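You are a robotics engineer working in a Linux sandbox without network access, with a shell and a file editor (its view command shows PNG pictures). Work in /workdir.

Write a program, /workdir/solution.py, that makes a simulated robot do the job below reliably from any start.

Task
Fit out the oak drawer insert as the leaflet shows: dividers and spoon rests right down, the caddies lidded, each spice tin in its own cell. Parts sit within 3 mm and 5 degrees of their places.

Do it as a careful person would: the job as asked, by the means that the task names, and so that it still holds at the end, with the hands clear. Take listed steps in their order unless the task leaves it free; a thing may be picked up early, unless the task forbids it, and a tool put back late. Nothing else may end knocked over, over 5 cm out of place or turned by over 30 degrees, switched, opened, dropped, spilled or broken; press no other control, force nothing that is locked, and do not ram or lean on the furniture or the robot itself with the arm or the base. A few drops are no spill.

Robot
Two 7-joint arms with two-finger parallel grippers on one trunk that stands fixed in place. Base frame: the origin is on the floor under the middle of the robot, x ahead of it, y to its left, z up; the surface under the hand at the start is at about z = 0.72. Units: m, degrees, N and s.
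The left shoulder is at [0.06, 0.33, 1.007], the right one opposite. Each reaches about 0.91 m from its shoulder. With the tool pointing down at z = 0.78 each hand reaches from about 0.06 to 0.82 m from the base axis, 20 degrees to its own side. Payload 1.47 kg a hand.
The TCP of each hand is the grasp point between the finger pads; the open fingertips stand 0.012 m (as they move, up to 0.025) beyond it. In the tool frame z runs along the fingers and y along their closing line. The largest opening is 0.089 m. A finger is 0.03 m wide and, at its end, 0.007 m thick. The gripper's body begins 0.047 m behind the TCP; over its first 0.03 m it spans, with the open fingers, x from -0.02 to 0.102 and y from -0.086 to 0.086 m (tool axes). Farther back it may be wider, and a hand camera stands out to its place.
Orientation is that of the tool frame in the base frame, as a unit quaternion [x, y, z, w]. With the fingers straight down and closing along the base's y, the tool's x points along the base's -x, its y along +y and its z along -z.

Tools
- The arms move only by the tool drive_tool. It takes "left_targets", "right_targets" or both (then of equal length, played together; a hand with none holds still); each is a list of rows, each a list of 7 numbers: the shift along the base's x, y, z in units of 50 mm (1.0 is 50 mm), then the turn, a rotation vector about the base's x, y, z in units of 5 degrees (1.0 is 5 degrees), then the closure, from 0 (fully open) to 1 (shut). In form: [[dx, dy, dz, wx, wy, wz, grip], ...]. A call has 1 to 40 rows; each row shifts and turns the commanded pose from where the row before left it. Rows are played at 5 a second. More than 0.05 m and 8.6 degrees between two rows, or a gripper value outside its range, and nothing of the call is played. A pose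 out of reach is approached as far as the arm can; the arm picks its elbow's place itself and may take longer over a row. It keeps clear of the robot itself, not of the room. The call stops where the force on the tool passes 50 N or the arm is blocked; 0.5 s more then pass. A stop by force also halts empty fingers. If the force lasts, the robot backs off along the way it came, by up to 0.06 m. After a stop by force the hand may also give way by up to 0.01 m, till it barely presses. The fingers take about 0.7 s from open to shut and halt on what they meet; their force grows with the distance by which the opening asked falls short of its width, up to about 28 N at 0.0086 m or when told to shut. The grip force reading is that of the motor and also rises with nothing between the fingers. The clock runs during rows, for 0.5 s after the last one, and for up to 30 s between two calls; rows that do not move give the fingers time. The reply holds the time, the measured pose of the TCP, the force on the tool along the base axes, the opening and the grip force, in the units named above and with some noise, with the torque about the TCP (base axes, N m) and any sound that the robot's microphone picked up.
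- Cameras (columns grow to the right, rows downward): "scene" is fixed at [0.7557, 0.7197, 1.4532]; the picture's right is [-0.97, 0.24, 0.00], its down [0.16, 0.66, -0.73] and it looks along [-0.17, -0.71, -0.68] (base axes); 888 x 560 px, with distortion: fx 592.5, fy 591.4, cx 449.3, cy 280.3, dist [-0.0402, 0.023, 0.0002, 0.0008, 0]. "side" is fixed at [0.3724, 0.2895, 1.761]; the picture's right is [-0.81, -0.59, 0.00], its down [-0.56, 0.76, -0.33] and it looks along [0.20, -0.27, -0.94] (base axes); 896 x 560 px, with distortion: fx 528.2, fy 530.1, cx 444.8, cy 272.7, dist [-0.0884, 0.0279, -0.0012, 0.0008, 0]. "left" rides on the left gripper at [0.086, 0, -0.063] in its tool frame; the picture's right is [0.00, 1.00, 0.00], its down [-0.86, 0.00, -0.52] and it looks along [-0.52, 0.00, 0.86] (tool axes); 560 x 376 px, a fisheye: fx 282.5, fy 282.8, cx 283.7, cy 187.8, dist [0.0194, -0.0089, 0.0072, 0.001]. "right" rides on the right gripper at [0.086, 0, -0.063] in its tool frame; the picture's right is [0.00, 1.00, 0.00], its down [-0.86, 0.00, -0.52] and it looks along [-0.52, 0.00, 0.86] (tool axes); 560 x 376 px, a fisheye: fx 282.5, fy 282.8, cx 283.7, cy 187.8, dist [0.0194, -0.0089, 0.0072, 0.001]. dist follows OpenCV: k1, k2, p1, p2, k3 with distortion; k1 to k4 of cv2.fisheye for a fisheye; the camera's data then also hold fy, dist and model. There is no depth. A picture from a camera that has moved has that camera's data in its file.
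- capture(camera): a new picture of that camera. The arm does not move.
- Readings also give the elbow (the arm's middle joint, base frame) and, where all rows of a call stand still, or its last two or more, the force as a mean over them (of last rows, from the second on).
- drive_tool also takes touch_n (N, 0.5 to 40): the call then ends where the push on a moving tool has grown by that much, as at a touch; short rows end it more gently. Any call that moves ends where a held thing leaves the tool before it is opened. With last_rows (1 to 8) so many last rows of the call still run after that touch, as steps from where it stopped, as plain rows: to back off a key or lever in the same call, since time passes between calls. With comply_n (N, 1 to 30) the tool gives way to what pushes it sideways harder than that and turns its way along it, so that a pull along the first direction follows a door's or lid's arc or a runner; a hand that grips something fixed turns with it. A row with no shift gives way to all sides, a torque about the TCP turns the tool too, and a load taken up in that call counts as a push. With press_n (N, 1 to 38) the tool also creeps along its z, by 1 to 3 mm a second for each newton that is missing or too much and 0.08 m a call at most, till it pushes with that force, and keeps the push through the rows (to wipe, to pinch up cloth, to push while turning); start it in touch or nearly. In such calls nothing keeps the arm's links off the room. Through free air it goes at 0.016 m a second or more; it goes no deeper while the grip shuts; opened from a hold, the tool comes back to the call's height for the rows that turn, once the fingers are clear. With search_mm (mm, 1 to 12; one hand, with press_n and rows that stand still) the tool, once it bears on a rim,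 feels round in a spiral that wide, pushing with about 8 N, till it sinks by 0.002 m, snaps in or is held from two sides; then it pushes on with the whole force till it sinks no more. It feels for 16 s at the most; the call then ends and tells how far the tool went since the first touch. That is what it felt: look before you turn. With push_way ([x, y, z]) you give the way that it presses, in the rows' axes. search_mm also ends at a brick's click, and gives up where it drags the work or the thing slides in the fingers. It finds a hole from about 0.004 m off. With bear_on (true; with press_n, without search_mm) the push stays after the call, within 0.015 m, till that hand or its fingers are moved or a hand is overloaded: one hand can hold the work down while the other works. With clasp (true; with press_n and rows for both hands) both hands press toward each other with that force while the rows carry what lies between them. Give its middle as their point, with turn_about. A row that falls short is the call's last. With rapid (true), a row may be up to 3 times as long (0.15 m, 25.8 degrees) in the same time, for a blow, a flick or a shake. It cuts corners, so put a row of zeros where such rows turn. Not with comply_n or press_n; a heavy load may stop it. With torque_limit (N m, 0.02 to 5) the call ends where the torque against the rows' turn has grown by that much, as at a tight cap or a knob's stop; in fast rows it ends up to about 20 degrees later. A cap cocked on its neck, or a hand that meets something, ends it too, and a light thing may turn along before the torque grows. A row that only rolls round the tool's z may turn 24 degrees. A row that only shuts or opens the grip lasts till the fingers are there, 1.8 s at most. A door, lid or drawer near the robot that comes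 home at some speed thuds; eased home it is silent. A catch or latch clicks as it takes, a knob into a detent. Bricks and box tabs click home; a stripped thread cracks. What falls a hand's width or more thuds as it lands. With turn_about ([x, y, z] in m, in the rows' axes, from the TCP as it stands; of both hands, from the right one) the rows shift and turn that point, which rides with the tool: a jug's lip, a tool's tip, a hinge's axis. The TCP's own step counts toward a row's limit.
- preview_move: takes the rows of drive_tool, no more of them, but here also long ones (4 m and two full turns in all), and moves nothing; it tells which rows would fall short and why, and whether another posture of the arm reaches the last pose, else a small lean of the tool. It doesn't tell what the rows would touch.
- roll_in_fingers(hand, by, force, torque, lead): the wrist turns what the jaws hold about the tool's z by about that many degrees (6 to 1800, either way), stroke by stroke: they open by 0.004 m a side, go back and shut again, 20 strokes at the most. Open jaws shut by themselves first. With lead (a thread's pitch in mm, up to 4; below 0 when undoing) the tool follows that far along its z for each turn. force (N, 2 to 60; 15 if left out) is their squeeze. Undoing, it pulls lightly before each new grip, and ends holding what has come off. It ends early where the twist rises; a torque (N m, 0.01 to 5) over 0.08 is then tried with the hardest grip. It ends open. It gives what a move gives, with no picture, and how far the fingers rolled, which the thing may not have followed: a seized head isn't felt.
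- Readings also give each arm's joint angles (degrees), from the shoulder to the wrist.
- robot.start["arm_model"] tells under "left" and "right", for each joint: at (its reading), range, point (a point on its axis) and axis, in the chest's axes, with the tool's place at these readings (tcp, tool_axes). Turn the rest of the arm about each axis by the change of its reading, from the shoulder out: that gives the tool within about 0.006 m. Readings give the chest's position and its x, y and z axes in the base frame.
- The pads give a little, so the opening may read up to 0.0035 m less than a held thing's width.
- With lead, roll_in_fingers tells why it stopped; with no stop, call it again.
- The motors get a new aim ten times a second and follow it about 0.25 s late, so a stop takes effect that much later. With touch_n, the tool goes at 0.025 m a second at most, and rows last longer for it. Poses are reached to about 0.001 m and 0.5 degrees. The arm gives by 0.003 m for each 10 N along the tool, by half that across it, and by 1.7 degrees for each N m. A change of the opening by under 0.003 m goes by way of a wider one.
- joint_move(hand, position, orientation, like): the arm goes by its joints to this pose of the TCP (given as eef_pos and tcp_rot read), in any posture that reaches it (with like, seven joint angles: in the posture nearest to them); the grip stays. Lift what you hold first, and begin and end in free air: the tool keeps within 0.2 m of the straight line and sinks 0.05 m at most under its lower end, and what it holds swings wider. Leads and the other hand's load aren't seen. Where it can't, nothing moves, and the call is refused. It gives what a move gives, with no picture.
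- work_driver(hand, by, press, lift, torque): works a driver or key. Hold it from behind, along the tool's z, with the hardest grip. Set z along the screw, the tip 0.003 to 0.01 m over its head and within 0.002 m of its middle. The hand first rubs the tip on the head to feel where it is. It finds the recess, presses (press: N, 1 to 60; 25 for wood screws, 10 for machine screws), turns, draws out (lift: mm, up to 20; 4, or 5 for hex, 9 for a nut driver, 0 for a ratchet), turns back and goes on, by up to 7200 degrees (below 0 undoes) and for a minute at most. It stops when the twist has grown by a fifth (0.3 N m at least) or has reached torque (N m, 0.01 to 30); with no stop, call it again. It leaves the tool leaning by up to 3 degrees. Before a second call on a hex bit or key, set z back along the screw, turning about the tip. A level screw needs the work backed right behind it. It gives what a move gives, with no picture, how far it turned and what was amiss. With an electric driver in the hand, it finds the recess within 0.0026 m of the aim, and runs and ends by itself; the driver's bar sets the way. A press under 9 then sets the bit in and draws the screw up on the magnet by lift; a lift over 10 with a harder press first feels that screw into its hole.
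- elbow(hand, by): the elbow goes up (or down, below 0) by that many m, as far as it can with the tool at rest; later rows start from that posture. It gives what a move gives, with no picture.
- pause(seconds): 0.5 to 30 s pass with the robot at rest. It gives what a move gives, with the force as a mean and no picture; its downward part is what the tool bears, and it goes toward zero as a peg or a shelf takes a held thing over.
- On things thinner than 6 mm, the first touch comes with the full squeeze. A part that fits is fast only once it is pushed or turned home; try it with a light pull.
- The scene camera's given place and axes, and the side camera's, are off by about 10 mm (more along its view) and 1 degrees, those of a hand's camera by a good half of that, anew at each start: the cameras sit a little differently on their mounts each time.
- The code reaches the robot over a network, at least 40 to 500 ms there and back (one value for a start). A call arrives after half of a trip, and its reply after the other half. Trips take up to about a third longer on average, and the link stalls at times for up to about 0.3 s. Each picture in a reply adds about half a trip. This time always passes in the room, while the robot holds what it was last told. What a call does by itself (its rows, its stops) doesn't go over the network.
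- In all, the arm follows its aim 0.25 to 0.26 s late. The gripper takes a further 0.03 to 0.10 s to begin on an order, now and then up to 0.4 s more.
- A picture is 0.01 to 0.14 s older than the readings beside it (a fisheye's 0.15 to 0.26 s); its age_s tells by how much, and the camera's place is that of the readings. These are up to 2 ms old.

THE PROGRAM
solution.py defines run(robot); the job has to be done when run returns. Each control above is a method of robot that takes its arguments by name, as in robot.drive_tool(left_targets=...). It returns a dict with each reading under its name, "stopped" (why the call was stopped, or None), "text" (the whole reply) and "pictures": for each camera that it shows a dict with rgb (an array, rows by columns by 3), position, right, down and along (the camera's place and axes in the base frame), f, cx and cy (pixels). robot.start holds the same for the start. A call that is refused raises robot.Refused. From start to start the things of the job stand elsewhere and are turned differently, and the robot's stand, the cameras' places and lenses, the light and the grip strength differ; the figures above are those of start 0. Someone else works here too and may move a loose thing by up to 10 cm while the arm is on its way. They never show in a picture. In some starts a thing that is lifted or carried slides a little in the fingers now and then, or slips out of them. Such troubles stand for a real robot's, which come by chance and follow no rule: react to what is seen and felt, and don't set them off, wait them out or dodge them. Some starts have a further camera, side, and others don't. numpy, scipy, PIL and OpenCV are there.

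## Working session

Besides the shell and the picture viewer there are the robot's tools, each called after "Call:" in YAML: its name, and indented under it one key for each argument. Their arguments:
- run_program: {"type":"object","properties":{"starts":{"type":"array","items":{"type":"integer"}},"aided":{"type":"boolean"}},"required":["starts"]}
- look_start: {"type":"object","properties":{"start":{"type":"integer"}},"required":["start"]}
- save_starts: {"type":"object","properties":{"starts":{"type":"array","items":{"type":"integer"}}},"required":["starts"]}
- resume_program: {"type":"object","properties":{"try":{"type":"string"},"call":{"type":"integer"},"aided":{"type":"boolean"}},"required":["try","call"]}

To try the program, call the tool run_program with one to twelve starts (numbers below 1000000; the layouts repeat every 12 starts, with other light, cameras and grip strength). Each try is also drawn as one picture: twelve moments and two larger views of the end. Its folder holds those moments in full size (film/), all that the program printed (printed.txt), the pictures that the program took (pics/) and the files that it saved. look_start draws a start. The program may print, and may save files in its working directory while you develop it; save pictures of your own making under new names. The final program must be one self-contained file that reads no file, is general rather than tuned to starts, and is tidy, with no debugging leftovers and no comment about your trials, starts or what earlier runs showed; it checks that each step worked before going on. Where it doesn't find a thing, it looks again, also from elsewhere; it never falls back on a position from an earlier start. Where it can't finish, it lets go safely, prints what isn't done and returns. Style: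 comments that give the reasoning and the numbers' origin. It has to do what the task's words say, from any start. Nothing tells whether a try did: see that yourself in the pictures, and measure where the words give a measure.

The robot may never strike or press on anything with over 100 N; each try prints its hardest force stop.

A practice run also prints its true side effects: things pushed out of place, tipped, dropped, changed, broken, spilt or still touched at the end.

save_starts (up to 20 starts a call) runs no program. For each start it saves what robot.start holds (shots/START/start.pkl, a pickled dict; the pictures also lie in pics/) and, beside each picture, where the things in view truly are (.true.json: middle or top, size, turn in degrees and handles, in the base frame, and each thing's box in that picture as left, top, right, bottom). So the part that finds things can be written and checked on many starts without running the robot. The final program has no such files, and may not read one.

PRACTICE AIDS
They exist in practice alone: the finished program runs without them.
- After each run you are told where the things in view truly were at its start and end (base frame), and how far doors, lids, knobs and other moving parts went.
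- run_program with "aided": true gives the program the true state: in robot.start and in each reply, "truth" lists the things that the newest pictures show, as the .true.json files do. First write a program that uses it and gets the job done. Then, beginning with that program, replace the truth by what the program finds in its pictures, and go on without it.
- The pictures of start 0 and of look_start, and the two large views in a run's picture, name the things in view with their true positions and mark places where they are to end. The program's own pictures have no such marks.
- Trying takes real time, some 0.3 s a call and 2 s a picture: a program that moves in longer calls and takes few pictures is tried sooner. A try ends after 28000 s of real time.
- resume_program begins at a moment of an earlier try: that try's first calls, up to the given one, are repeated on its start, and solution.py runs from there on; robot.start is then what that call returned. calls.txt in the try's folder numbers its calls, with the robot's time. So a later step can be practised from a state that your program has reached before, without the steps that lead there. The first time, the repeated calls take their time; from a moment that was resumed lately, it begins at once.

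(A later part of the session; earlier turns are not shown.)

```bash
cd /workdir; cat src/40_arms.py src/50_bench.py
```

```text
# ================================================================ the arms

WIDEST = 88.9
WRIST, REACH = 247, 712     # the last joint lies 247 mm behind the TCP and gets 725 mm from the shoulder
FOLDED = 230                # with the wrist any nearer to the shoulder, the forearm swings out to the wall
DOWNWARD = np.diag([1.0, -1.0, -1.0])
CAMERA = pose((86, 0, -63), turn(0, -31, 0) @ turn(0, 0, 90))       # in the tool frame, as given


class Mishap(Exception):
    """Something didn't work; what it concerns has to be looked at again."""


def attitude(yaw, tilt_x=0.0, tilt_y=0.0):
    """The tool pointing down with its camera toward a bearing, then tilted about the base's x and y."""
    return turn(tilt_x, tilt_y, 0) @ turn(0, 0, yaw) @ DOWNWARD


class Hand:
    def __init__(self, name, side):
        self.name, self.side = name, side
        self.shoulder = np.array([60, 330 * side, 1007.0])
        self.closure, self.parked = 0.0, False
        self.mount_error, self.white = np.eye(4), np.ones(3)

    def read(self, reply):
        def get(key):
            return np.array(reply[f"{self.name}_{key}"])
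        self.at = pose(1000 * get("eef_pos"), Rotation.from_quat(get("tcp_rot")).as_matrix())
        self.opening, self.squeeze = 1000 * float(get("opening")), float(get("finger_force"))
        self.force, self.swivel = get("wrist_force"), get("joint angles")[2]

    def arm(self, tools):
        """From the shoulder to the wrist, were the tool at these poses."""
        return tools[..., :3, 3] - WRIST * tools[..., :3, 2] - self.shoulder

    def twist(self, tools):
        """From the arm's bearing to the camera's, with the tool's tilt taken out. The last joint's
        stops lie at 175 degrees either way, where the camera points at the shoulder."""
        x, z = tools[..., :3, 0], tools[..., :3, 2]
        return wrapped(bearing(x + z * x[..., 2:] / (1.000001 - z[..., 2:])) - bearing(self.arm(tools)))

    def angles(self, tool):
        """Yaw and tilt as attitude() takes them. No turn between two such yaws runs into a stop."""
        tilt = unit(np.cross(-UP, tool[:3, 2])) * angle(-UP, tool[:3, 2])
        return np.array([bearing(self.arm(tool)) + self.twist(tool), *tilt[:2]])

    def strain(self, tools, steepest=52):
        """How awkward poses are for the arm; inf where one is out of reach, now or 70 mm higher.
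        A sideways tilt takes up 0.7 of its angle from the last joint's range, and with the wrist
        close to the shoulder the elbow swings out. Tool and wrist stay behind a slanting line that
        keeps them 40 mm from the other hand where that is parked."""
        arm = self.arm(tools)
        reach = np.maximum(np.linalg.norm(arm, axis=-1), np.linalg.norm(arm + 70 * UP, axis=-1))
        twist, tilt = np.abs(self.twist(tools)), angle(tools[..., :3, 2], -UP)
        cost = ((np.maximum(0, reach - 660) / 25) ** 2 + (np.maximum(0, 260 - arm[..., 0]) / 40) ** 2
                + (twist / 100) ** 4 + (tilt / 25) ** 2)
        own_side = (np.stack([tools[..., :3, 3], arm + self.shoulder]) @ (0.6, self.side, 0)).min(0) > 110
        possible = (own_side & (reach < REACH) & (np.linalg.norm(arm, axis=-1) > FOLDED) & (arm[..., 0] > 130)
                    & (tilt < steepest) & (twist < np.minimum(135, 160 - 0.7 * tilt)))
        return np.where(possible, cost, np.inf)

    def holds(self, width):
        # The pads give by up to 3.5 mm.
        return self.squeeze > 3 and -4.5 < self.opening - width < 3.5


class Arms:
    """Both arms behind a few plain moves. All moves start from the measured pose."""

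    def __init__(self, robot):
        self.robot = robot
        self.hands = self.left, self.right = Hand("left", 1), Hand("right", -1)
        self.read(robot.start)

    def other(self, hand):
        return self.right if hand is self.left else self.left

    def read(self, reply):
        for hand in self.hands:
            hand.read(reply)
        log_reply(reply)  #D
        return reply["stopped"]

    def play(self, rows, **options):
        """Play rows (mm and degrees) for one or both hands; returns why they were stopped, or None."""
        for first in range(0, max(map(len, rows.values())), 40):
            targets = {f"{hand.name}_targets": [[*map(float, row / np.repeat([50, 5], 3)), hand.closure]
                                                for row in own[first:first + 40]] for hand, own in rows.items()}
            stopped = self.read(self.robot.drive_tool(**targets, **options))
            if stopped:
                return stopped
        return None

    def move(self, targets, step=45, rigid=False, **options):
        """Straight to a pose for each hand, in rows of at most step mm and 8 degrees.
        With rigid, the second hand keeps its place to the first all the way."""
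        ends = {hand: [np.r_[t[:3, 3], hand.angles(t)] for t in (hand.at, tool)] for hand, tool in targets.items()}
        count = int(np.ceil(max(max(1, np.linalg.norm((b - a)[:3]) / step, np.abs(b - a)[3:].sum() / 8)
                                for a, b in ends.values())))
        paths = {hand: [pose(p[:3], attitude(*p[3:])) for p in np.linspace(a, b, count + 1)] for hand, (a, b) in ends.items()}
        lead = next(iter(paths.values()))
        for hand in targets:
            hand.parked = False
            if rigid:
                paths[hand] = [tool @ inverse(lead[0]) @ hand.at for tool in lead]
        return self.play({hand: [difference(b, a) for a, b in zip(path, path[1:])] for hand, path in paths.items()}, **options)

    def go(self, targets, step=45):
        """A move through free air, which has to arrive. It is taken up again only if nothing pushes back."""
        for _ in range(2):
            stopped = self.move(targets, step)
            if not stopped and all(np.linalg.norm(difference(tool, hand.at)[:3]) < 8 for hand, tool in targets.items()):
                return
            if stopped or any(np.linalg.norm(hand.force) > 5 for hand in targets):
                break
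        raise Mishap(f"a move didn't arrive ({stopped or 'it fell short'})")

    def settle(self, targets, within):
        """Friction in the joints leaves a move 1 to 3 mm short, and a full correction overshoots:
        take up 70 percent of the error until it is within limits (three shifts, three turns)."""
        for _ in range(5):
            errors = {hand: difference(tool, hand.at) for hand, tool in targets.items()}
            if (all((np.abs(error) < within).all() for error in errors.values())
                    or self.play({hand: [0.7 * np.clip(error, -4, 4)] for hand, error in errors.items()})):
                return

    def open_to(self, hands, opening):
        for hand in hands:
            hand.closure = float(np.clip(1 - opening / WIDEST, 0, 1))
        # The fingers may start 0.5 s late and need 0.7 s for their whole way.
        self.play({hand: [np.zeros(6)] * 4 for hand in hands})

    def look(self, hand):
        # A picture is up to 0.26 s older than the pose given with it: stand still first.
        self.play({hand: [np.zeros(6)]})
        reply = self.robot.capture(camera=hand.name)
        log_picture(reply, hand)  #D
        return View(reply["pictures"][hand.name], hand)

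    def raise_elbow(self, hand):
        """Left to itself the elbow wanders sideways over many moves, where it can meet the wall."""
        if abs(hand.swivel) > 20:
            self.read(self.robot.elbow(hand=hand.name, by=0.2))

    def unwind(self, hand, tool):
        """Go to a pose by the joints, into the plain posture: elbow up, wrist in mid-range."""
        self.read(self.robot.joint_move(
            hand=hand.name, position=(tool[:3, 3] / 1000).tolist(),
            orientation=Rotation.from_matrix(tool[:3, :3]).as_quat().tolist(),
            like=[float(-hand.side * bearing(hand.arm(tool))), -10, 0, 125, 0, 55, float(hand.side * hand.twist(tool))]))


class Load:
    """A part in the fingers of one hand or both. holds: each tool's pose in the part's frame."""

    def __init__(self, arms, part, holds, width):
        self.arms, self.part, self.holds, self.width = arms, part, holds, width
        self.follow()
        self.taken_from = part.at

    def secure(self):
        return all(hand.holds(self.width) for hand in self.holds)

    def follow(self):
        """The part's pose from the hands'. Of two hands, their places say more than their turns."""
        pads = 20 * np.vstack([np.eye(3), -np.eye(3)])
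        own = np.vstack([apply(hold, pads) for hold in self.holds.values()])
        there = np.vstack([apply(hand.at, pads) for hand in self.holds])
        rotation = Rotation.align_vectors(there - there.mean(0), own - own.mean(0))[0].as_matrix()
        self.part.at = pose(there.mean(0) - rotation @ own.mean(0), rotation)

    def above(self, at, height):
        """A pose of the part raised, if need be, till it and the hands are all above a height."""
        points = [apply(hold, hand_shape(self.width).points) for hold in self.holds.values()]
        return raised(at, max(0, height - apply(at, np.vstack([self.part.shape.corners, *points]))[:, 2].min()))

    def move(self, at, step, **options):
        change = at @ inverse(self.part.at)
        stopped = self.arms.move({hand: change @ hand.at for hand in self.holds}, step, rigid=True, **options)
        self.follow()
        if not self.secure():
            raise Mishap(f"the {self.part.name} has left the fingers")
        return stopped

    def carry(self, at, step=20):
        """Take the part through free air, as Arms.go does a hand."""
        for _ in range(2):
            stopped = self.move(at, step)
            if not stopped and np.linalg.norm(difference(at, self.part.at)[:3]) < 8:
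                return
            if np.linalg.norm(sum(hand.force for hand in self.holds)) > 5:
                break
        raise Mishap(f"the {self.part.name} didn't arrive ({stopped or 'it fell short'})")

    def settle(self, at, within):
        """As Arms.settle, for the part's foot."""
        for _ in range(10):
            error = difference(at, self.part.at)
            log("settle", error.round(2).tolist())  #D
            if (np.abs(error) < within).all() or self.move(nudged(self.part.at, 0.7 * error, self.part.at[:3, 3]), 5):
                return


# ================================================================ what stands where

# The share of its edges that a picture bears out is 0.6 to 0.9 for a thing in its true pose. From
# SEEN on a fit is believed, from FAIR on even among strange things, and from SURE on no better one is sought.
SEEN, FAIR, SURE = 0.4, 0.53, 0.65
BENCH = np.array([(240, -570), (860, 490)])     # the part of the table that the hands can reach


class Part(Thing):
    def __init__(self, kind):
        super().__init__(kind.shape, None, kind.name)
        self.kind = kind
        self.place = self.seat = None   # once it is fitted: the number of its place, its pose in the insert
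        self.checked = False            # seen there from all round
        self.last = None                # its last pose, if it has ever gone astray
        self.failed = []                # tool poses with which it couldn't be picked up or pushed

    def tried(self, tools):
        """How often each of these tool poses has failed, give or take 12 degrees and 6 mm."""
        return sum((np.abs(tools - failed)[..., :3, :] < (0.2, 0.2, 0.2, 6)).all((-1, -2)) for failed in self.failed)


class Bench:
    """What is known of the things on the table."""

    def __init__(self):
        self.table = 720.0              # as given; the calibration measures it
        self.insert = Part(INSERT)
        self.parts = [Part(place.kind) for place in LEAFLET]
        self.racks, self.spots = [], []

    def scene(self, *without):
        return [t for t in [self.insert] + self.parts + self.racks if t.at is not None and t not in without]

    def missing(self):
        return [p for p in [self.insert] + self.parts if p.at is None and p.place is None]

    def put(self, part, at):
        """Note a part's pose, or None for one that has gone astray. The insert takes its parts along."""
        if at is None and part.at is not None:
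            part.last = part.at
        part.at, part.place, part.checked = at, None, False
        for fitted in self.parts:
            if fitted.place is not None:
                fitted.at = None if self.insert.at is None else self.insert.at @ fitted.seat

    def lose(self, part, likely=None):
        """Note that a part has to be looked for, from a likely pose or else from where it was."""
        self.put(part, part.at if likely is None else likely)
        self.put(part, None)

    def note_layout(self):
        """Note the racks, which the dividers stand in, and where on the table the kit's parts stood."""
        for kind in (LONG, CROSS):
            poses = [p.at for p in self.parts if p.kind is kind and p.at is not None]
            if poses:
                at = pose(np.mean(poses, 0)[:3, 3], poses[0][:3, :3])
                slots = sorted((inverse(at) @ other)[1, 3] for other in poses)
                self.racks.append(Thing(Shape(rack_solids(kind.shape.size[0], slots)), at, "rack"))
        self.spots = [thing.middle for thing in self.scene()]

    # ------------------------------------------------------------ room

    def top_under(self, points, margin, part):
        """Height of the highest thing, but for the part, within a margin of the verticals through points."""
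        return max([self.table] + [t.corners[:, 2].max() for t in self.scene(part) if t.beside(points).min() < margin])

    def openness(self, part, at):
        """How freely a part would lie at a pose: its points' mean distance from other things, of
        which 40 mm is all that fingers need, less what it lies beyond the reach of an upright hand."""
        points = apply(at, part.shape.points[::len(part.shape.points) // 60])
        room = np.min([thing.beside(points) for thing in self.scene(part)], 0)
        return np.clip(room, -10, 40).mean() - max(0, apply(at, part.shape.middle)[0] - 740) / 3

    def outside(self, points):
        """How far points lie beyond the outermost parts' middles. Out there stand things that
        aren't modelled: the leaflet, the wall, and other people's work."""
        known = np.array(self.spots + [thing.middle for thing in self.scene()])[:, :2]
        return np.maximum(points[..., :2] - known.max(0), (BENCH[0, 0], known[:, 1].min()) - points[..., :2]).max(-1)

    def clearance(self, tools, points, part):
        """For each tool pose, the distance of the hand's points from all but the part (up to 8 mm)."""
        points = points @ tools[:, :3, :3].transpose(0, 2, 1) + tools[:, None, :3, 3]
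        height = points[..., 2] - self.table
        # The hand keeps within a funnel that opens upward from 50 mm outside the kit.
        distance = np.minimum(np.minimum(height, 8), np.minimum(50 + 0.4 * height, 130) - self.outside(points))
        low = (height < 130) & (distance.min(1) > 0)[:, None]
        if low.any():
            points, nearest = points[low], distance[low]
            least, most = points.min(0) - 8, points.max(0) + 8
            for thing in self.scene(part):
                if (thing.corners.max(0) > least).all() and (thing.corners.min(0) < most).all():
                    nearest = np.minimum(nearest, thing.distance(points))
            distance[low] = nearest
        return distance.min(1)

    def gap(self, shape, at, part, share=0.02):
        """How far a shape at a pose is from the table and from all but the part; below 0 if more
        than a share of it is sunk in."""
        points = apply(at, shape.points)
        core = apply(at, shape.points - 2 * shape.normals.sum(1))       # 2 mm inside its edges
        others = self.scene(part)
        if points[:, 2].min() < self.table - 3 or any((t.distance(core) < -0.5).mean() > share for t in others):
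            return -1.0
        return max(0, min([points[:, 2].min() - self.table] + [t.distance(points).min() for t in others]))

    # ------------------------------------------------------------ finding things

    def best_fit(self, part, poses, views, doubt):
        """Fit a part from each of some poses; the best of those in which it could lie, with its support."""
        best, scene, length = (0.0, poses[0]), self.scene(), part.shape.size[0]
        trials = [Thing(part.shape, at) for at in poses]
        ranked = sorted(((fit(trial, views, scene, doubt), trial) for trial in trials), key=lambda found: -found[0])
        for score, trial in ranked[:8]:
            # It may have caught on the wrong one of like edges, such as teeth or a board's two faces:
            # it is shifted about, slid along its length and rolled round that, while that helps.
            before = 0.4 * SEEN
            while score > max(before + 0.02, 0.6 * best[0]) and best[0] < SURE:
                before, axes = score, trial.at[:3, :3]
                own = np.abs(np.kron(np.eye(2), axes.T)) @ doubt
                fit(trial, views, scene, doubt, (11, 11, 0, 0, 0, 200 / part.shape.size.max()))
                for search in ((0, 7, 7, 14, 0, 0), (length / 8, 0, 0, 0, 0, 0)):
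                    score = fit(trial, views, scene, own, tuple(search * (own > 2)), axes)
            gap = self.gap(part.shape, trial.at, part)
            log("candidate", part.name, round(score, 2), show(trial.at), round(gap, 1))  #D
            if score > best[0] and 0 <= gap < RACK + 2:
                best = (score, trial.at)
        return best

    def seek(self, part, views, area, lies, level, rises, doubt, count):
        """The best fit from the count likeliest poses that differ, or from its flips."""
        kind, poses = part.kind, []
        for at in proposals(kind, lies, level, rises, views, area, self.scene()):
            if (not any(np.less(kind.mismatch(at, other), (10, 20)).all() for other in poses)
                    and self.gap(kind.shape, raised(at, 3), part, 0.25) >= 0):
                poses.append(at)
            if len(poses) == count:
                break
        if not poses:
            return 0.0, None
        score, at = self.best_fit(part, poses, views, doubt)
        flipped = [at @ flip for flip in kind.flips if len(lies) > 1 or flip[2, 2] > 0.9]
        return max((score, at), self.best_fit(part, flipped, views, doubt) if flipped else (0, at), key=lambda found: found[0])

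    def find(self, part, views, area=BENCH):
        """Look for a part that stands upright, on the table or in its rack."""
        level = self.table + RACK * (part.kind in (LONG, CROSS))
        score, at = self.seek(part, views, area, [np.eye(3)], level, 0, (5, 5, 1, 0.01, 0.01, 5), 5)
        log("find", part.name, round(score, 2), at is not None and show(at))  #D
        if score > SEEN:
            self.put(part, at)
        elif part.last is None and score > 0.7 * SEEN:
            part.last = at

    def find_fallen(self, part, views, area):
        """Look for a part in any pose, up to 75 mm over the table: about as it last was, flat on
        a face, or else leaning. A likelier way to lie wins unless another fits clearly better."""
        flat = [lie for lie in part.kind.lies if np.abs(lie[2]).max() > 0.9999]
        free, level = (5, 5, 5, 10, 10, 10), (5, 5, 5, 0.01, 0.01, 5)
        # The insert and the racks have many long oak edges, on which a divider would seem to fit.
        views = [view.knowing(self.scene()) for view in views]
        score, at = (0.0, None) if part.last is None else self.best_fit(part, [part.last], views, free)
        for lies, rises, doubt, count in ((flat, 15, level, 10), (part.kind.lies, 12, free, 24)):
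            if score < SURE:
                found = self.seek(part, views, area, lies, self.table, rises, doubt, count)
                log("hunt", count, part.name, round(found[0], 2), found[1] is not None and show(found[1]))  #D
                if found[0] > score + 0.04:
                    score, at = found
        log("fallen", part.name, round(score, 2), at is not None and show(at))  #D
        # Outside the kit, other things may look a little like a part: a fit has to be better there.
        if score > SEEN and (score > FAIR or self.outside(apply(at, part.shape.middle)) < 50):
            ways = [at @ flip for flip in CADDY.flips if part.kind is CADDY]
            self.put(part, max([at] + ways, key=lambda way: gape(way, views, self.scene())) if ways else at)

    def confirm(self, part, views):
        """Refine a resting part's pose in new views; returns whether they bear it out."""
        trial, radius, scene = Thing(part.shape, part.at), part.shape.size.max() / 2, self.scene(part)
        # If someone has moved it a little, some of its edges may fit on others: a poor fit is tried farther off.
        for reach in (6, 22):
            score = fit(trial, views, scene, (2, 2, 0.2, 0.01, 0.01, min(3, 100 / radius)),
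                        (reach, reach, 0, 0, 0, min(6, 350 / radius)))
            if score > FAIR:
                break
        log("confirm", part.name, round(score, 2), delta(trial.at, part.at))  #D
        seen = score > 0.8 * SEEN and (part.kind is not CADDY or gape(trial.at, views, scene) > -0.3)
        if seen:
            self.put(part, trial.at)
        return seen

    def take_in(self, part, views, spot):
        """Look for a part in views about a spot, and see whether the loose things there still stand as they did."""
        area = np.array([spot[:2] - 130, spot[:2] + 130])
        near = [p for p in [self.insert] + self.parts if p.at is not None and p.place is None
                and p.distance(np.array([[*spot[:2], p.middle[2]]]), 999.0)[0] < 110]
        # The insert goes first, as it hides most; the others last, as the part may be hiding them.
        for thing in sorted(near + [part], key=lambda p: (p is not self.insert, p is not part)):
            if thing.at is None or not self.confirm(thing, views):
                self.lose(thing)
                (self.find if thing is self.insert else self.find_fallen)(thing, views, area)
```

```bash
cd /workdir; cat src/60_plans.py src/90_debug.py
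```

```text
# ================================================================ choosing grips

GAP, TIGHT = 5, 2.5     # mm between each open pad and a part: as a rule, and where room is scarce
RUN_UP = 7              # mm behind a part at which the fingers come down to push it

# holds: each tool's pose in the part's frame. place: where the part is to go. lean: how the closing
# fingers will turn the part, in its frame. relay: a plan for the other hand, which takes over at place.
Plan = collections.namedtuple("Plan", "cost holds width place lean relay", defaults=(np.eye(4), None))


def cheapest(plans):
    return min((plan for plan in plans if np.isfinite(plan.cost)), key=lambda plan: plan.cost, default=None)


class Planner:
    def __init__(self, bench, hands):
        self.bench, self.hands = bench, hands

    def cost(self, hand, tools, width, gap, part=None):
        """Strain, plus a price for coming near things with the fingers a gap wider than width, or shut on it."""
        costs = hand.strain(tools)
        usable = np.isfinite(costs)
        if usable.any():
            tips = spots((-15, 0, 15), both_ways(width / 2, width / 2 + 7), fingertip(width))
            room = self.bench.clearance(tools[usable], np.vstack([hand_shape(width + 2 * gap).points, tips]), part)
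            costs[usable] += np.where(room > 1, 12 / np.maximum(room, 1), np.inf)
        return costs

    def pick_cost(self, hand, tools, width, part):
        costs = self.cost(hand, tools, width, GAP, part)
        cramped = np.isinf(costs)
        costs[cramped] = 8 + self.cost(hand, tools[cramped], width, TIGHT, part)
        return costs + 15 * part.tried(tools)

    def direct(self, part, place):
        """The easiest hand and grip that suit both where the part is and a place, or None."""
        symmetries, plans = part.kind.symmetries, []
        # The part ends turned from place by the difference of the symmetries that it is picked up and put down in.
        ends = place @ symmetries[None, :] @ symmetries.transpose(0, 2, 1)[:, None]
        turning = angle(ends[..., :3, 0], part.at[:3, 0]) / 60
        for hand, grip in itertools.product(self.hands, part.kind.grips):
            holds = symmetries @ grip.tool
            if max(hand.strain(at @ holds).min() for at in (part.at, place)) + grip.flaw < (plans[-1].cost if plans else np.inf):
                costs = (grip.flaw + turning + self.pick_cost(hand, part.at @ holds, grip.width, part)[:, None]
                         + self.cost(hand, place @ holds, grip.width, TIGHT, part))
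                i, j = np.unravel_index(costs.argmin(), costs.shape)
                if costs[i, j] < (plans[-1].cost if plans else np.inf):
                    plans.append(Plan(costs[i, j], {hand: holds[i]}, grip.width, ends[i, j]))
        return cheapest(plans)

    def two_handed(self, part, place):
        """A long divider goes in both hands, which sets each end as well as one hand sets a small
        part. Cameras face inward. For reach the wrists swing outward, and where that isn't enough
        the divider is leaned toward the robot about its foot, as far as the rack's play allows."""
        toward_left, plans = np.sign(part.at[1, 0]), []
        for swing, lean in itertools.product((10, 15, 20, 25, 30), (0, 2, 4, 5, 6, 7, 8)):
            holds, leaning, cost = {}, pose(rotation=turn(-lean * toward_left, 0, 0)), 2 * lean
            for hand in self.hands:
                end = hand.side * toward_left
                holds[hand] = LONG.grip((0, 0, 90 - 90 * end), 8, np.array([158 * end, 0, 33]), swing).tool
                cost += (self.pick_cost(hand, (part.at @ leaning @ holds[hand])[None], 8, part)[0]
                         + self.cost(hand, (place @ holds[hand])[None], 8, TIGHT, part)[0])
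            plans.append(Plan(cost, holds, 8, place, leaning))
        return cheapest(plans)

    def into(self, part, place):
        """A plan for taking a part to its place in one go; only one that stands about upright goes so."""
        if angle(part.at[:3, 2], UP) > 25:
            return None
        if part.kind is LONG:
            return self.two_handed(part, place) if angle(part.at[:3, 0], place[:3, 0]) < 60 else None
        return self.direct(part, place)

    def free_places(self, part, rotation):
        """Poses on the table between the robot and the kit, with 45 mm of room for the fingers:
        in the given rotation, then a quarter turn from it, and the most central ones first."""
        places = []
        for lie, y, x in itertools.product((rotation, ACROSS @ rotation), (0, 100, -100, 200, -200, 300, -300), (370, 335, 300)):
            corners = part.shape.corners @ lie.T
            at = pose((x, y, self.bench.table) - np.r_[corners.mean(0)[:2], corners[:, 2].min()], lie)
            outline = np.vstack(np.linspace(corners, corners[::-1], 12)) + at[:3, 3]
            if outline[:, 0].min() > BENCH[0, 0] and self.bench.top_under(outline, 45, part) == self.bench.table:
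                places.append(at)
        return places

    def own_places(self, part, rotation):
        """For each hand, the most central free place on its own side, if there is one."""
        places = self.free_places(part, rotation)
        return {hand: at for at in places[::-1] for hand in self.hands if hand.side * apply(at, part.shape.middle)[1] > -1}

    def options(self, hand, part, at, picking):
        """All of a hand's ways to hold a part at a pose, as plans."""
        plans = []
        for grip in part.kind.grips:
            holds = part.kind.symmetries @ grip.tool
            costs = (self.pick_cost(hand, at @ holds, grip.width, part) if picking
                     else self.cost(hand, at @ holds, grip.width, TIGHT, part))
            plans += [Plan(grip.flaw + c, {hand: hold}, grip.width, at) for c, hold in zip(costs, holds) if np.isfinite(c)]
        return plans

    def meeting(self, part, first, second):
        """The first plan with the second as its relay, at the pose in the air that suits both arms best."""
        ((giver, give),), ((taker, take),) = first.holds.items(), second.holds.items()
        # Either hand is open by GAP at some time, and neither knows the part to better than 2 mm.
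        room = Thing(hand_shape(first.width + 2 * GAP), give).distance(apply(take, hand_shape(second.width + 2 * GAP).points), 15.0).min()
        if room < 4:
            return first._replace(cost=np.inf)
        at = meeting_attitudes(taker.side) @ inverse(take)
        at[:, :3, 3] += (400, 0, self.bench.table + 190) - (at @ (give + take) / 2)[:, :3, 3]
        costs = giver.strain(at @ give, 75) + taker.strain(at @ take, 75)
        # Each wrist stays on its own side, and a long part stays about level.
        apart = taker.side * (taker.arm(at @ take) + taker.shoulder - giver.arm(at @ give) - giver.shoulder)[:, 1]
        costs[(apart < 150) | (np.ptp(at[:, 2, :3] @ part.shape.corners.T, axis=1) > 120)] = np.inf
        return first._replace(cost=first.cost + second.cost + costs.min() / 2 + 30 / room, place=at[costs.argmin()], relay=second)

    def hand_over(self, part, rotation):
        """A plan for standing a part upright on a free place: one hand takes it as it lies, and the
        other takes it over in the air, from the top."""
        plans = []
        for taker, place in self.own_places(part, rotation).items():
            giver = self.hands[taker is self.hands[0]]
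            firsts, seconds = self.options(giver, part, part.at, True), self.options(taker, part, place, False)
            if not (firsts and seconds):
                continue
            # Pairs are tried cheapest first, leaving out those whose hands' bodies would be within 130 mm.
            bodies = [np.array([apply(p.holds[hand], (0, 0, -95)) for p in ways]) for hand, ways in ((giver, firsts), (taker, seconds))]
            costs = np.add.outer([p.cost for p in firsts], [p.cost for p in seconds])
            costs[np.linalg.norm(bodies[0][:, None] - bodies[1], axis=2) < 130] = np.inf
            for i, j in zip(*np.unravel_index(np.argsort(costs, axis=None)[:6000], costs.shape)):
                if costs[i, j] + 4 >= (plans[0].cost if plans else np.inf):
                    break
                plans = sorted(plans + [self.meeting(part, firsts[i], seconds[j])], key=lambda plan: plan.cost)[:1]
        return cheapest(plans)

    def upright(self, part, rotation):
        """A plan for standing a part on a free place: with one hand if that is easy, else with two.
        Two hands can't turn a board right over, so one that is upside down is laid on its side first."""
        for roll in (0, 90, -90) if angle(part.at[:3, 2], UP) > 120 else (0,):
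            goal = rotation @ turn(roll, 0, 0)
            alone = [self.direct(part, at) for at in self.own_places(part, goal).values()]
            plan = cheapest(plan for plan in alone if plan and plan.cost < 18) or self.hand_over(part, goal)
            if plan:
                return plan
        return None

    def shove(self, part):
        """The push with shut fingers that brings a part most into the open, as the hand, its pose
        where the push begins, and its shift; None if no push gains anything."""
        bench, best, most = self.bench, None, 1.0
        strokes, present = np.arange(0, 300, 7.5), bench.openness(part, part.at)
        # It stays on the bench, and its far end within reach of another push.
        bounds = np.minimum(BENCH[0], part.corners.min(0)[:2]), np.maximum((790, BENCH[1, 1]), part.corners.max(0)[:2] + 5)

        def slides(at):
            corners = apply(at, part.shape.corners)[:, :2]
            return ((corners >= bounds[0]) & (corners <= bounds[1])).all() and bench.gap(part.shape, raised(at, 1), part) >= 0

        for yaw in bearing(part.at[:3, 0]) + np.arange(0, 360, 30):
            way = turn(0, 0, yaw)[:, 0]
            poses = itertools.takewhile(slides, (pose(stroke * way) @ part.at for stroke in strokes))
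            gains = np.array([bench.openness(part, at) - present - stroke / 50 for at, stroke in zip(poses, strokes)] or [0])
            for hand, quarter, tilt_x, tilt_y, rise in itertools.product(self.hands, range(4), (0, -20, 20), (0, -15, -30), (2, 9, 16, 22, 30)):
                rotation = attitude(yaw + 90 * quarter, tilt_x, tilt_y)
                # A finger's flat back steers the part better than its edge; a low push doesn't topple it.
                price = (quarter % 2 == 0) + rise / 15 + np.hypot(tilt_x, tilt_y) / 30
                tool = self.behind(part, way, rotation, bench.table + rise) if gains.max() - price > most else None
                if tool is not None:
                    costs = self.cost(hand, np.array([pose(s * way) @ tool for s in np.r_[0, strokes[:len(gains)] + RUN_UP]]), 0, 0, part)
                    worth = gains - np.maximum.accumulate(costs)[1:] / 4 - price - 10 * part.tried(tool)
                    if worth.max() > most:
                        best, most = (hand, tool, (strokes[worth.argmax()] + RUN_UP) * way), worth.max()
        return best

    def drag(self, part):
        """For a part in a corner, where no finger gets behind it: the hand, its pose with the shut
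        tips just over the part's middle, and the shortest shift after which a grip suits; or None."""
        bench, sky = self.bench, part.middle + 1e5 * UP
        top = sky[2] - cast([part], sky, unit(part.middle + spots((-8, 0, 8), (-8, 0, 8)) - sky))[0].min()
        for stroke, yaw in itertools.product((22, 36, 50), bearing(bench.insert.at[:3, 0]) + np.arange(0, 360, 30)):
            shift = stroke * turn(0, 0, yaw)[:, 0]
            tools = np.array([pose((*part.middle[:2], top + 3 + fingertip(0)), attitude(yaw + 90 * quarter)) for quarter in range(4)])
            costs = np.array([sum(self.cost(hand, pose(share * shift) @ tools, 0, 0, part) for share in (0, 1))
                              for hand in self.hands]) + 15 * part.tried(tools)
            if (np.isfinite(costs.min())
                    and all(bench.gap(part.shape, pose(share * shift + UP) @ part.at, part) >= 0 for share in np.linspace(0.1, 1, 8))
                    and any(self.options(hand, part, pose(0.8 * shift) @ part.at, True) for hand in self.hands)):
                i, j = np.unravel_index(costs.argmin(), costs.shape)
                return self.hands[i], tools[j], shift
        return None

    def clasp(self, part):
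        """Where both hands' shut fingers come down to take a long divider by its ends, and the shift
        that then takes it to a free place; None if there is no room or reach for that."""
        bench, tools = self.bench, {}
        shifts = [(at - part.at)[:3, 3] for at in self.free_places(part, part.at[:3, :3]) if angle(at[:3, 0], part.at[:3, 0]) < 1]
        if part.kind is not LONG or not shifts:
            return None
        for hand in self.hands:
            way = unit(part.at[:3, 0] * [1, 1, 0]) * -hand.side * np.sign(part.at[1, 0])
            end = part.corners[np.argsort(part.corners @ way)[:4], 2]
            heights, least = {max(end.min(), bench.table) + 2, max(end.mean() - 10, end.min() + 2)}, np.inf
            for height, quarter, swing, lean in itertools.product(heights, range(4), (0, 10, 20), range(0, 46, 5)):
                # For reach the wrist swings outward and leans back, which narrows the contact.
                rotation = turn(*swing * np.cross(way, UP)) @ turn(*lean * way * hand.side) @ attitude(bearing(way) + 90 * quarter)
                tool = self.behind(part, way, rotation, height)
                if tool is not None:
                    stages = np.array([pose(s) @ tool for s in (0 * way, RUN_UP * way, shifts[0] + 3 * UP)])
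                    cost = self.cost(hand, stages, 0, 0, part).sum() + swing + 6 * (quarter % 2 == 0) + 15 * part.tried(tool)
                    if cost < least:
                        tools[hand], least = tool, cost
        return (tools, shifts[0]) if len(tools) == 2 else None

    def behind(self, part, way, rotation, height):
        """The pose of shut fingers, with their lowest corner at a height, that is RUN_UP short of
        meeting a part on a line through its middle; None if their last 15 mm would miss it."""
        tip = spots((-15, 15), (-7, 7), fingertip(0)) @ rotation.T
        lowest = tip[tip[:, 2] < tip[:, 2].min() + 3].mean(0)
        tool = pose(np.r_[part.middle[:2] - lowest[:2], height - tip[:, 2].min()], rotation)
        points = apply(tool, hand_shape(0).points)
        points = points[points[:, 2] < part.corners[:, 2].max() + 2]
        for back in np.arange(((part.middle - part.corners) @ way).max() + 30, 0, -2.5):
            touching = points[part.distance(points - back * way) < 0.5]
            if len(touching):
                beneath = part.distance(points - (back - 3) * way + 2 * UP) < 0
                return pose(-(back + RUN_UP) * way) @ tool if touching[:, 2].min() < height + 15 and beneath.any() else None
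        return None

    def view(self, spot, direction, height):
        """The hand and tool pose that most easily see a spot from a direction, 235 mm off, with all
        of the hand above a height; None if neither gets there."""
        toward = Rotation.align_vectors([-direction], [UP])[0].as_matrix()
        tools = np.array([pose(spot + 235 * direction, toward @ turn(0, 0, roll)) @ inverse(CAMERA) for roll in range(0, 360, 15)])
        tools[:, :3, 3] += np.outer([max(0, height - apply(tool, hand_shape(WIDEST).points)[:, 2].min()) for tool in tools],
                                    direction / direction[2])
        costs = np.array([self.cost(hand, tools, WIDEST, 0) + 2 * (hand.side * spot[1] < 0) for hand in self.hands])
        i, j = np.unravel_index(costs.argmin(), costs.shape)
        return (self.hands[i], tools[j]) if np.isfinite(costs[i, j]) else None


@functools.lru_cache(None)
def meeting_attitudes(side):
    """Tool attitudes for a hand-over: any yaw, and tilted toward the other arm's side."""
    tilts = [(0, 0)] + [(-side * tilt * np.cos(a), tilt * np.sin(a)) for tilt in (20, 40, 55, 70) for a in np.radians([-60, -30, 0, 30, 60])]
    return np.array([pose(rotation=attitude(yaw, *tilt)) for yaw in range(0, 360, 20) for tilt in tilts])


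import time as _time, pickle as _pickle
DROPS = [((2,3),.3),((4,5,6),.7),((7,),.7),((8,),.7),((9,10),.5),((11,12),.8),((13,14),.8)]
NUDGE = 0.5
STOP = 9
_LOG = {"t": 0, "n": 0, "f": None, "truth": {}, "dropped": set()}
np.set_printoptions(suppress=True, linewidth=250, legacy="1.25")
def log(*a):
    if _LOG["f"] is None: _LOG["f"] = open("log.txt", "w")
    print("%6.1f c%d cpu%d" % (_LOG["t"], _LOG["n"], _time.process_time()), *a, file=_LOG["f"], flush=True)
def show(T): return "%.1f %.1f %.1f yaw %.1f tilt %.1f" % (*T[:3, 3], np.degrees(np.arctan2(T[1, 0], T[0, 0])), angle(T[:3, 2], UP))
def delta(A, B): return difference(A, B).round(2).tolist()
def log_reply(r):
    _LOG["n"] += _LOG["t"] > 0 or r["t"] > 0; _LOG["t"] = r["t"]
    if "rng" not in _LOG: _LOG["rng"] = np.random.default_rng(int(abs(r["left_eef_pos"][0] + r["right_eef_pos"][1]) * 1e4))
    snd = [l for l in r["text"].split("\n") if "sound" in l.lower() or "thud" in l or "heard" in l]
    log("  >", *["%s %s o%.1f/%.0f F%s j%s" % (h[0], (1000 * np.array(r[h + "_eef_pos"])).round(1).tolist(), 1000 * r[h + "_opening"], r[h + "_finger_force"], np.round(r[h + "_wrist_force"]).astype(int).tolist(), np.round(r[h + "_joint angles"]).astype(int)[[2, 5, 6]].tolist() + [int(1000 * r[h + "_elbow"][1])]) for h in ("left", "right")], r["stopped"] or "", snd or "")
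def log_picture(r, hand):
    _LOG["n"] += 1
    b = _LOG["job"].bench
    with open("pics.pkl", "ab") as f:
        _pickle.dump(dict(n=_LOG["n"], hand=hand.name, at=hand.at, opening=hand.opening, mount=hand.mount_error, truth=r.get("truth"), scene=[(t.name, t.at) for t in b.scene() if t.name != "rack"], table=b.table,
                          racks=[(t.at, list(zip(t.shape.stuff, t.shape.round, np.stack([t.shape.centres - t.shape.halves, t.shape.centres + t.shape.halves], 2)))) for t in b.racks], spots=b.spots), f)
    for t in r.get("truth") or []:
        key = (t["name"], tuple(t["centre"]), t["yaw"], t["tilt"])
        if key not in _LOG["truth"]: _LOG["truth"][key] = 1; log("  truth", *key)
def inject(job, at):
    part, load, rng = job.load.part, job.load, _LOG["rng"]
    n = job.bench.parts.index(part)
    if "drops" not in _LOG:
        _LOG["drops"] = {int(rng.choice(c)) for c, p in DROPS if rng.uniform() < p}
        _LOG["nudge"] = int(rng.integers(1, 15)) if rng.uniform() < NUDGE else None
        log("DROPS", _LOG["drops"], _LOG["nudge"])
    if n == _LOG["nudge"]:
        _LOG["nudge"] = None; b = job.bench
        b.put(b.insert, nudged(b.insert.at, np.r_[turn(0, 0, rng.uniform(0, 360))[:, 0] * rng.uniform(8, 90), 0, 0, rng.uniform(-12, 12)], b.insert.at[:3, 3]))
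        log("NUDGE", show(b.insert.at))
    if n in _LOG["drops"] and n not in _LOG["dropped"]:
        _LOG["dropped"].add(n)
        share = rng.uniform(0.5 * (n < 4), 1)
        mid = nudged(part.at, share * difference(at, part.at), part.at[:3, 3])
        load.carry(mid)
        log("DROP", part.name, round(share, 2))
        keep = {h: h.closure for h in load.holds}
        way = unit(at[:3, 3] - part.at[:3, 3]) * rng.uniform(3, 18)
        for h in load.holds: h.closure = float(max(0, 1 - (load.width + 4) / WIDEST))
        job.arms.play({h: [np.r_[way, 0, 0, 0]] * 2 + [np.zeros(6)] * 2 for h in load.holds})
        for h in load.holds: h.closure = keep[h]
        job.arms.play({h: [np.zeros(6)] * 3 for h in load.holds})
        load.follow()
        if not load.secure(): raise Mishap("dropped on purpose")
_init = Job.__init__
def _hook(self, robot): _LOG["job"] = self; _init(self, robot)
Job.__init__ = _hook
LEAFLET_ALL = LEAFLET
_undone = Job.undone
Job.undone = lambda self: [n for n in _undone(self) if LEAFLET[n].step <= STOP]
```

```bash
cd /workdir; sed -n 1,290p src/70_job.py
```

```text
# ================================================================ the job

SAFE = 120              # mm over the table at which an empty hand travels: the lids' knobs end at 90
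SQUEEZE = 10            # the grip is at its hardest when asked for 8.6 mm less than the width
IN_PLACE = (2.5, 4)     # mm and degrees: the 3 and 5 asked for, less what the pictures may be off by
TRIES = 12              # for each place


class Job:
    def __init__(self, robot):
        self.arms, self.bench = Arms(robot), Bench()
        self.planner = Planner(self.bench, self.arms.hands)
        self.load = None
        self.doubted = []                                   # things to be found anew once the hands are free
        self.tries = collections.Counter()
        self.searched = collections.defaultdict(list)       # part: the spots where it was sought in vain

    # ------------------------------------------------------------ getting about

    def lifted(self, tool, height, way=UP):
        """A tool's pose drawn back along a way, if need be, till all of the hand is that high over the table."""
        lowest = apply(tool, hand_shape(WIDEST / 2).points)[:, 2].min() - self.bench.table
        return pose(way / way[2] * max(0, height - lowest)) @ tool

    def rise(self, hands):
        if any(self.lifted(hand.at, SAFE - 10)[2, 3] > hand.at[2, 3] for hand in hands):
            self.arms.move({hand: self.lifted(hand.at, SAFE) for hand in hands}, 25)
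        for hand in hands:
            self.arms.raise_elbow(hand)

    def home(self, hand):
        return pose((400, 400 * hand.side, self.bench.table + 250), attitude(0))

    def park(self, hand):
        if not hand.parked:
            self.rise([hand])
            hand.closure = 0.0
            self.arms.move({hand: self.home(hand)})
            self.arms.unwind(hand, self.home(hand))
            hand.parked = True

    def travel(self, targets):
        """Take empty hands up, across and down, with the other one out of the way."""
        for hand in self.arms.hands:
            if hand not in targets:
                self.park(hand)
        self.rise(targets)
        over = {hand: self.lifted(tool, SAFE) for hand, tool in targets.items()}
        self.arms.go(over)
        if any(over[hand][2, 3] > tool[2, 3] + 1 for hand, tool in targets.items()):
            self.arms.go(targets, 25)

    def view_from(self, hand, tool):
        hand.closure = 0.0
        self.travel({hand: tool})
        return self.arms.look(hand)

    def views_about(self, spot, first=45):
        """Views of a spot from straight above and from four sides, as far as the arms get there."""
        spot = np.array([*np.clip(spot[:2], *BENCH), self.bench.table + 35])
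        directions = [turn(0, 0, yaw) @ turn(0, 33, 0) @ UP for yaw in range(first, first + 360, 90)] + [UP]
        stations = [self.planner.view(spot, direction, self.bench.table + SAFE) for direction in directions]
        stations = sorted(filter(None, stations), key=lambda s: (s[0].parked, s[0].side, s[0].twist(s[1])))
        views = []
        for station in stations:
            self.attempt(lambda: views.append(self.view_from(*station)))
        if not views:
            raise Mishap("the arms can't get a view")
        return views

    # ------------------------------------------------------------ finding things

    def survey(self):
        """Pictures of the whole bench, each hand over its own half. The camera looks 31 degrees
        back toward the fingers, so a tool tilted outward by nearly that looks straight down."""
        stations = [(420, 330, 210, 0, -20), (580, 390, 190, 0, -25), (720, 350, 190, 0, -30), (720, 180, 190, 0, -30),
                    (690, 30, 190, -10, -30), (560, 190, 190, 0, -25), (540, 20, 210, 0, -25), (450, 120, 170, 0, -10)]
        return [self.view_from(hand, pose((x, y * hand.side, self.bench.table + z), attitude(0, tilt_x * hand.side, tilt_y)))
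                for hand in self.arms.hands for x, y, z, tilt_x, tilt_y in stations]

    def views_round_insert(self):
        """Near views of the insert with the hands turned and tilted every way, for calibrate()."""
        stations = [(0, 150, 150, -100, -20, 0), (20, 70, 140, -125, 0, 0), (-20, 140, 130, 0, 0, -10),
                    (0, 120, 150, 90, 0, 0), (0, 190, 140, 100, 20, 0)]
        return [self.view_from(hand, pose(self.bench.insert.at[:3, 3] + (x, y * hand.side, z),
                                          attitude(yaw * hand.side, tilt_x * hand.side, tilt_y)))
                for hand in self.arms.hands[::-1] for x, y, z, yaw, tilt_x, tilt_y in stations]

    def take_stock(self):
        """Find the insert, calibrate the cameras on it, and find the parts."""
        bench, insert = self.bench, Thing(INSERT.shape)
        for hand in self.arms.hands:
            self.rise([hand])
            # The wrist may swing wide as it unwinds: this is done well away from the wall.
            self.arms.unwind(hand, pose((0, -100 * hand.side, 0)) @ self.home(hand))
        views = self.survey()
        bench.insert.at = insert.at = proposals(INSERT, [np.eye(3)], bench.table, 0, views, BENCH, [])[0]
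        views += self.views_round_insert()
        bench.insert.at = None
        calibrate(insert, views, [], self.arms.hands)
        # Its outline is the same either way round; the grooves and the channel aren't.
        insert = max(insert, Thing(INSERT.shape, insert.at @ pose(rotation=turn(0, 0, 180))), key=lambda way: support(way, views, [])[0])
        if calibrate(insert, views, [], self.arms.hands) < SEEN:
            raise Mishap("the insert isn't to be seen")
        bench.insert.at, bench.table = insert.at, insert.at[2, 3]
        log("insert", show(insert.at), [delta(h.mount_error, np.eye(4)) for h in self.arms.hands])  #D
        # A small part's edges may fit a bit of a large one, so the large ones go first. What is
        # found no longer misleads, which gives a second round a better chance.
        for part in 2 * sorted(bench.parts, key=lambda p: -p.shape.size.prod()):
            if part.at is None:
                bench.find(part, views)
        bench.note_layout()

    def confirm(self, thing, views):
        if not self.bench.confirm(thing, views):
            self.doubted.append(thing)
            raise Mishap(f"the {thing.name} isn't where it was")

    def search(self):
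        """Look for each thing that has gone astray: about where it last was, then ever farther off."""
        def stations(part):
            grid = spots((330, 550, 760), (-430, -220, 0, 200, 390), self.bench.table)
            last = grid[0] if part.last is None else apply(part.last, part.shape.middle)
            return [last, last] + sorted(grid, key=lambda spot: np.linalg.norm(spot - last))

        while True:
            wanted = [(part, spot) for part in self.bench.missing() for spot in stations(part)[len(self.searched[part]):]]
            if not wanted:
                return
            part, spot = wanted[0]
            self.searched[part].append(spot)
            log("search", part.name, spot.round())  #D
            self.bench.take_in(part, self.views_about(spot, 45 * len(self.searched[part])), spot)
            if part.at is not None:
                del self.searched[part]

    # ------------------------------------------------------------ handling a part

    def pick(self, part, planner):
        """Plan, look at the part once more from just above it, and take hold of it; returns the plan."""
        arms, bench = self.arms, self.bench
        for _ in range(3):
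            plan, believed = planner(), part.corners
            if plan is None:
                return None
            log("plan", part.name, round(plan.cost, 1), plan.width, {h.name: (h.angles(part.at @ t).round(), t[:3, 3].round()) for h, t in plan.holds.items()})  #D
            # The fingers come in as steeply as the pads' planes allow.
            closing = part.at[:3, :3] @ next(iter(plan.holds.values()))[:3, 1]
            way, top = unit(UP - closing * closing[2]), part.corners[:, 2].max() - bench.table
            for hand in plan.holds:
                hand.closure = 0.0 if plan.width < 10 else float(max(0, 1 - (plan.width + 40) / WIDEST))
            around = max(top, 60, bench.top_under(part.corners, 70, part) - bench.table)
            self.travel({hand: self.lifted(part.at @ plan.lean @ hold, around + 12, way) for hand, hold in plan.holds.items()})
            self.confirm(part, [arms.look(hand) for hand in plan.holds])
            if np.abs(part.corners - believed).max() < 4:
                break
        hands, tools = list(plan.holds), {hand: part.at @ plan.lean @ hold for hand, hold in plan.holds.items()}
        part.failed += tools.values()
        roomy = all(np.isfinite(self.planner.cost(hand, tool[None], plan.width, GAP, part)) for hand, tool in tools.items())
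        arms.open_to(hands, plan.width + 2 * (GAP if roomy else TIGHT))
        for targets, within in (({hand: self.lifted(tool, top + 3, way) for hand, tool in tools.items()}, (1.2, 1.2, 2, 1, 1, 1)),
                                (tools, (1, 1, 0.8, 1, 1, 1))):
            if arms.move(targets, 4, touch_n=5):
                raise Mishap(f"the fingers met something by the {part.name}")
            arms.settle(targets, within)
        self.load = self.close_on(part, plan, tools)
        del part.failed[-len(hands):]
        return plan

    def close_on(self, part, plan, tools):
        """Shut the fingers, which were to be at these tool poses; returns the load."""
        holds = {}
        for hand, tool in tools.items():
            # The pads centre the part and square it up; only errors within their plane remain.
            error = inverse(tool) @ hand.at
            holds[hand] = plan.holds[hand] @ pose(error[:3, 3] * [1, 0, 1], turn(0, turn_vector(error[:3, :3])[1], 0))
        self.arms.open_to(tools, plan.width - SQUEEZE)
        if not all(hand.holds(plan.width) for hand in tools):
            self.arms.open_to(tools, max(plan.width, *(hand.opening for hand in tools)) + 2 * GAP)
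            raise Mishap(f"the fingers didn't get the {part.name}")
        return Load(self.arms, part, holds, plan.width)

    def transport(self, place):
        """Lift the load and carry it to above a place, 15 mm clear of all that stands in between
        and of any part that may stand there unnoticed (62 mm)."""
        load, part = self.load, self.load.part
        swept = np.vstack(np.linspace(part.corners, apply(place, part.shape.corners), 30))
        height = max(self.bench.top_under(swept, 20, part), self.bench.table + 62) + 15
        load.carry(load.above(part.at, height), 12)
        inject(self, load.above(place, height))  #D
        load.carry(load.above(place, height))

    def let_go(self):
        load, self.load = self.load, None
        self.arms.open_to(load.holds, max(load.width, *(hand.opening for hand in load.holds)) + 2 * TIGHT)
        self.arms.move({hand: self.lifted(hand.at, SAFE - 10) for hand in load.holds}, 10)
        self.arms.open_to(load.holds, WIDEST)

    def set_down(self, rotations):
        """Put the load down on a free place, in the first of these rotations that the arms can manage."""
        load, part = self.load, self.load.part
        for rotation in rotations:
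            costs = [(sum(self.planner.cost(hand, (at @ hold)[None], load.width, TIGHT, part)[0]
                          for hand, hold in load.holds.items()) + abs(at[1, 3]) / 100, at)
                     for at in self.planner.free_places(part, rotation)]
            cost, place = min(costs, key=lambda option: option[0], default=(np.inf, None))
            if np.isfinite(cost):
                break
        else:
            raise Mishap(f"there is no room to put the {part.name} down")
        self.transport(place)
        if not load.move(raised(place, 12), 5, touch_n=4):
            load.settle(raised(place, 12), (2, 2, 3, 0.7, 0.7, 2))
        load.move(raised(place, -10), 1.5, touch_n=4)
        self.bench.put(part, raised(place, 0) if angle(part.at[:3, 2], place[:3, 2]) > 3 else pose((*part.at[:2, 3], place[2, 3]), place[:3, :3]))
        self.let_go()

    def free_hands(self):
        """Put down whatever is held. Failing that, sink till it rests on something and let go there."""
        if self.load is None:
            return
        load = self.load
        self.doubted.append(load.part)          # whatever went wrong may have shifted it in the fingers
        try:
            if load.secure():
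                return self.set_down([load.taken_from[:3, :3], load.part.at[:3, :3]])
        except Mishap as mishap:
            print(mishap)
        if any(hand.squeeze > 3 and hand.opening > 3 for hand in load.holds):
            sink = min(hand.at[2, 3] for hand in load.holds) - self.bench.table - 25
            self.arms.move({hand: raised(hand.at, -sink) for hand in load.holds}, 2.5, touch_n=4)
        load.follow()
        self.let_go()

    def stand_up(self, part, rotation):
        """Stand a part that can't be fitted from where it lies upright on a free place."""
        plan = self.pick(part, lambda: self.planner.upright(part, rotation))
        if plan is None:
            return False
        if plan.relay:
            # Long parts are brought clear of the kit before they are turned.
            self.load.carry(self.load.above(part.at, self.bench.table + SAFE), 12)
            self.load.carry(self.load.above(pose(apply(plan.place, part.shape.middle) - part.middle) @ part.at, self.bench.table + SAFE))
            self.load.carry(plan.place)
            self.take_over(part, plan.relay)
            rotation = plan.relay.place[:3, :3]
        else:
            rotation = plan.place[:3, :3]
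        self.set_down([rotation])
        return True

    def come_beside(self, part, tools):
        """Bring shut fingers down to poses next to a part."""
        part.failed += tools.values()
        for hand in tools:
            hand.closure = 1.0
        self.travel({hand: self.lifted(tool, SAFE - 20) for hand, tool in tools.items()})
        if self.arms.move({hand: raised(tool, 3) for hand, tool in tools.items()}, 4, touch_n=4):
            raise Mishap(f"the fingers met something by the {part.name}")
        self.arms.settle(tools, (1, 1, 0.8, 1, 1, 1))

    def shove(self, part):
        """Push a part that no grip suits out into the open; returns False if no push helps."""
        push = self.planner.shove(part)
        if push is None:
            return False
        hand, tool, shift = push
        log("shove", part.name, hand.name, hand.angles(tool).round(), tool[:3, 3].round(), shift.round())  #D
        self.come_beside(part, {hand: tool})
        # No part weighs over 1.5 N: a push of 4 N means that it has jammed.
        self.arms.move({hand: pose(shift) @ tool}, 5, touch_n=4)
        self.arms.move({hand: pose(-3 * unit(shift)) @ hand.at})
        self.bench.lose(part, pose((hand.at - tool)[:3, 3] * (1, 1, 0)) @ part.at)
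        return True

    def drag(self, part):
        """Press on a part's top and draw it out of a corner; returns False if that doesn't help."""
        pull = self.planner.drag(part)
        if pull is None:
            return False
        hand, tool, shift = pull
        log("drag", part.name, hand.name, hand.angles(tool).round(), tool[:3, 3].round(), shift.round())  #D
        self.come_beside(part, {hand: tool})
        if self.arms.move({hand: raised(tool, -12)}, 1.5, touch_n=3):
            # The fingers cling to wood better than wood does, once they press far harder than it weighs.
            self.arms.move({hand: pose(shift) @ hand.at}, 2, press_n=6)
        self.bench.lose(part, pose((hand.at - tool)[:3, 3] * (1, 1, 0)) @ part.at)
        return True
```

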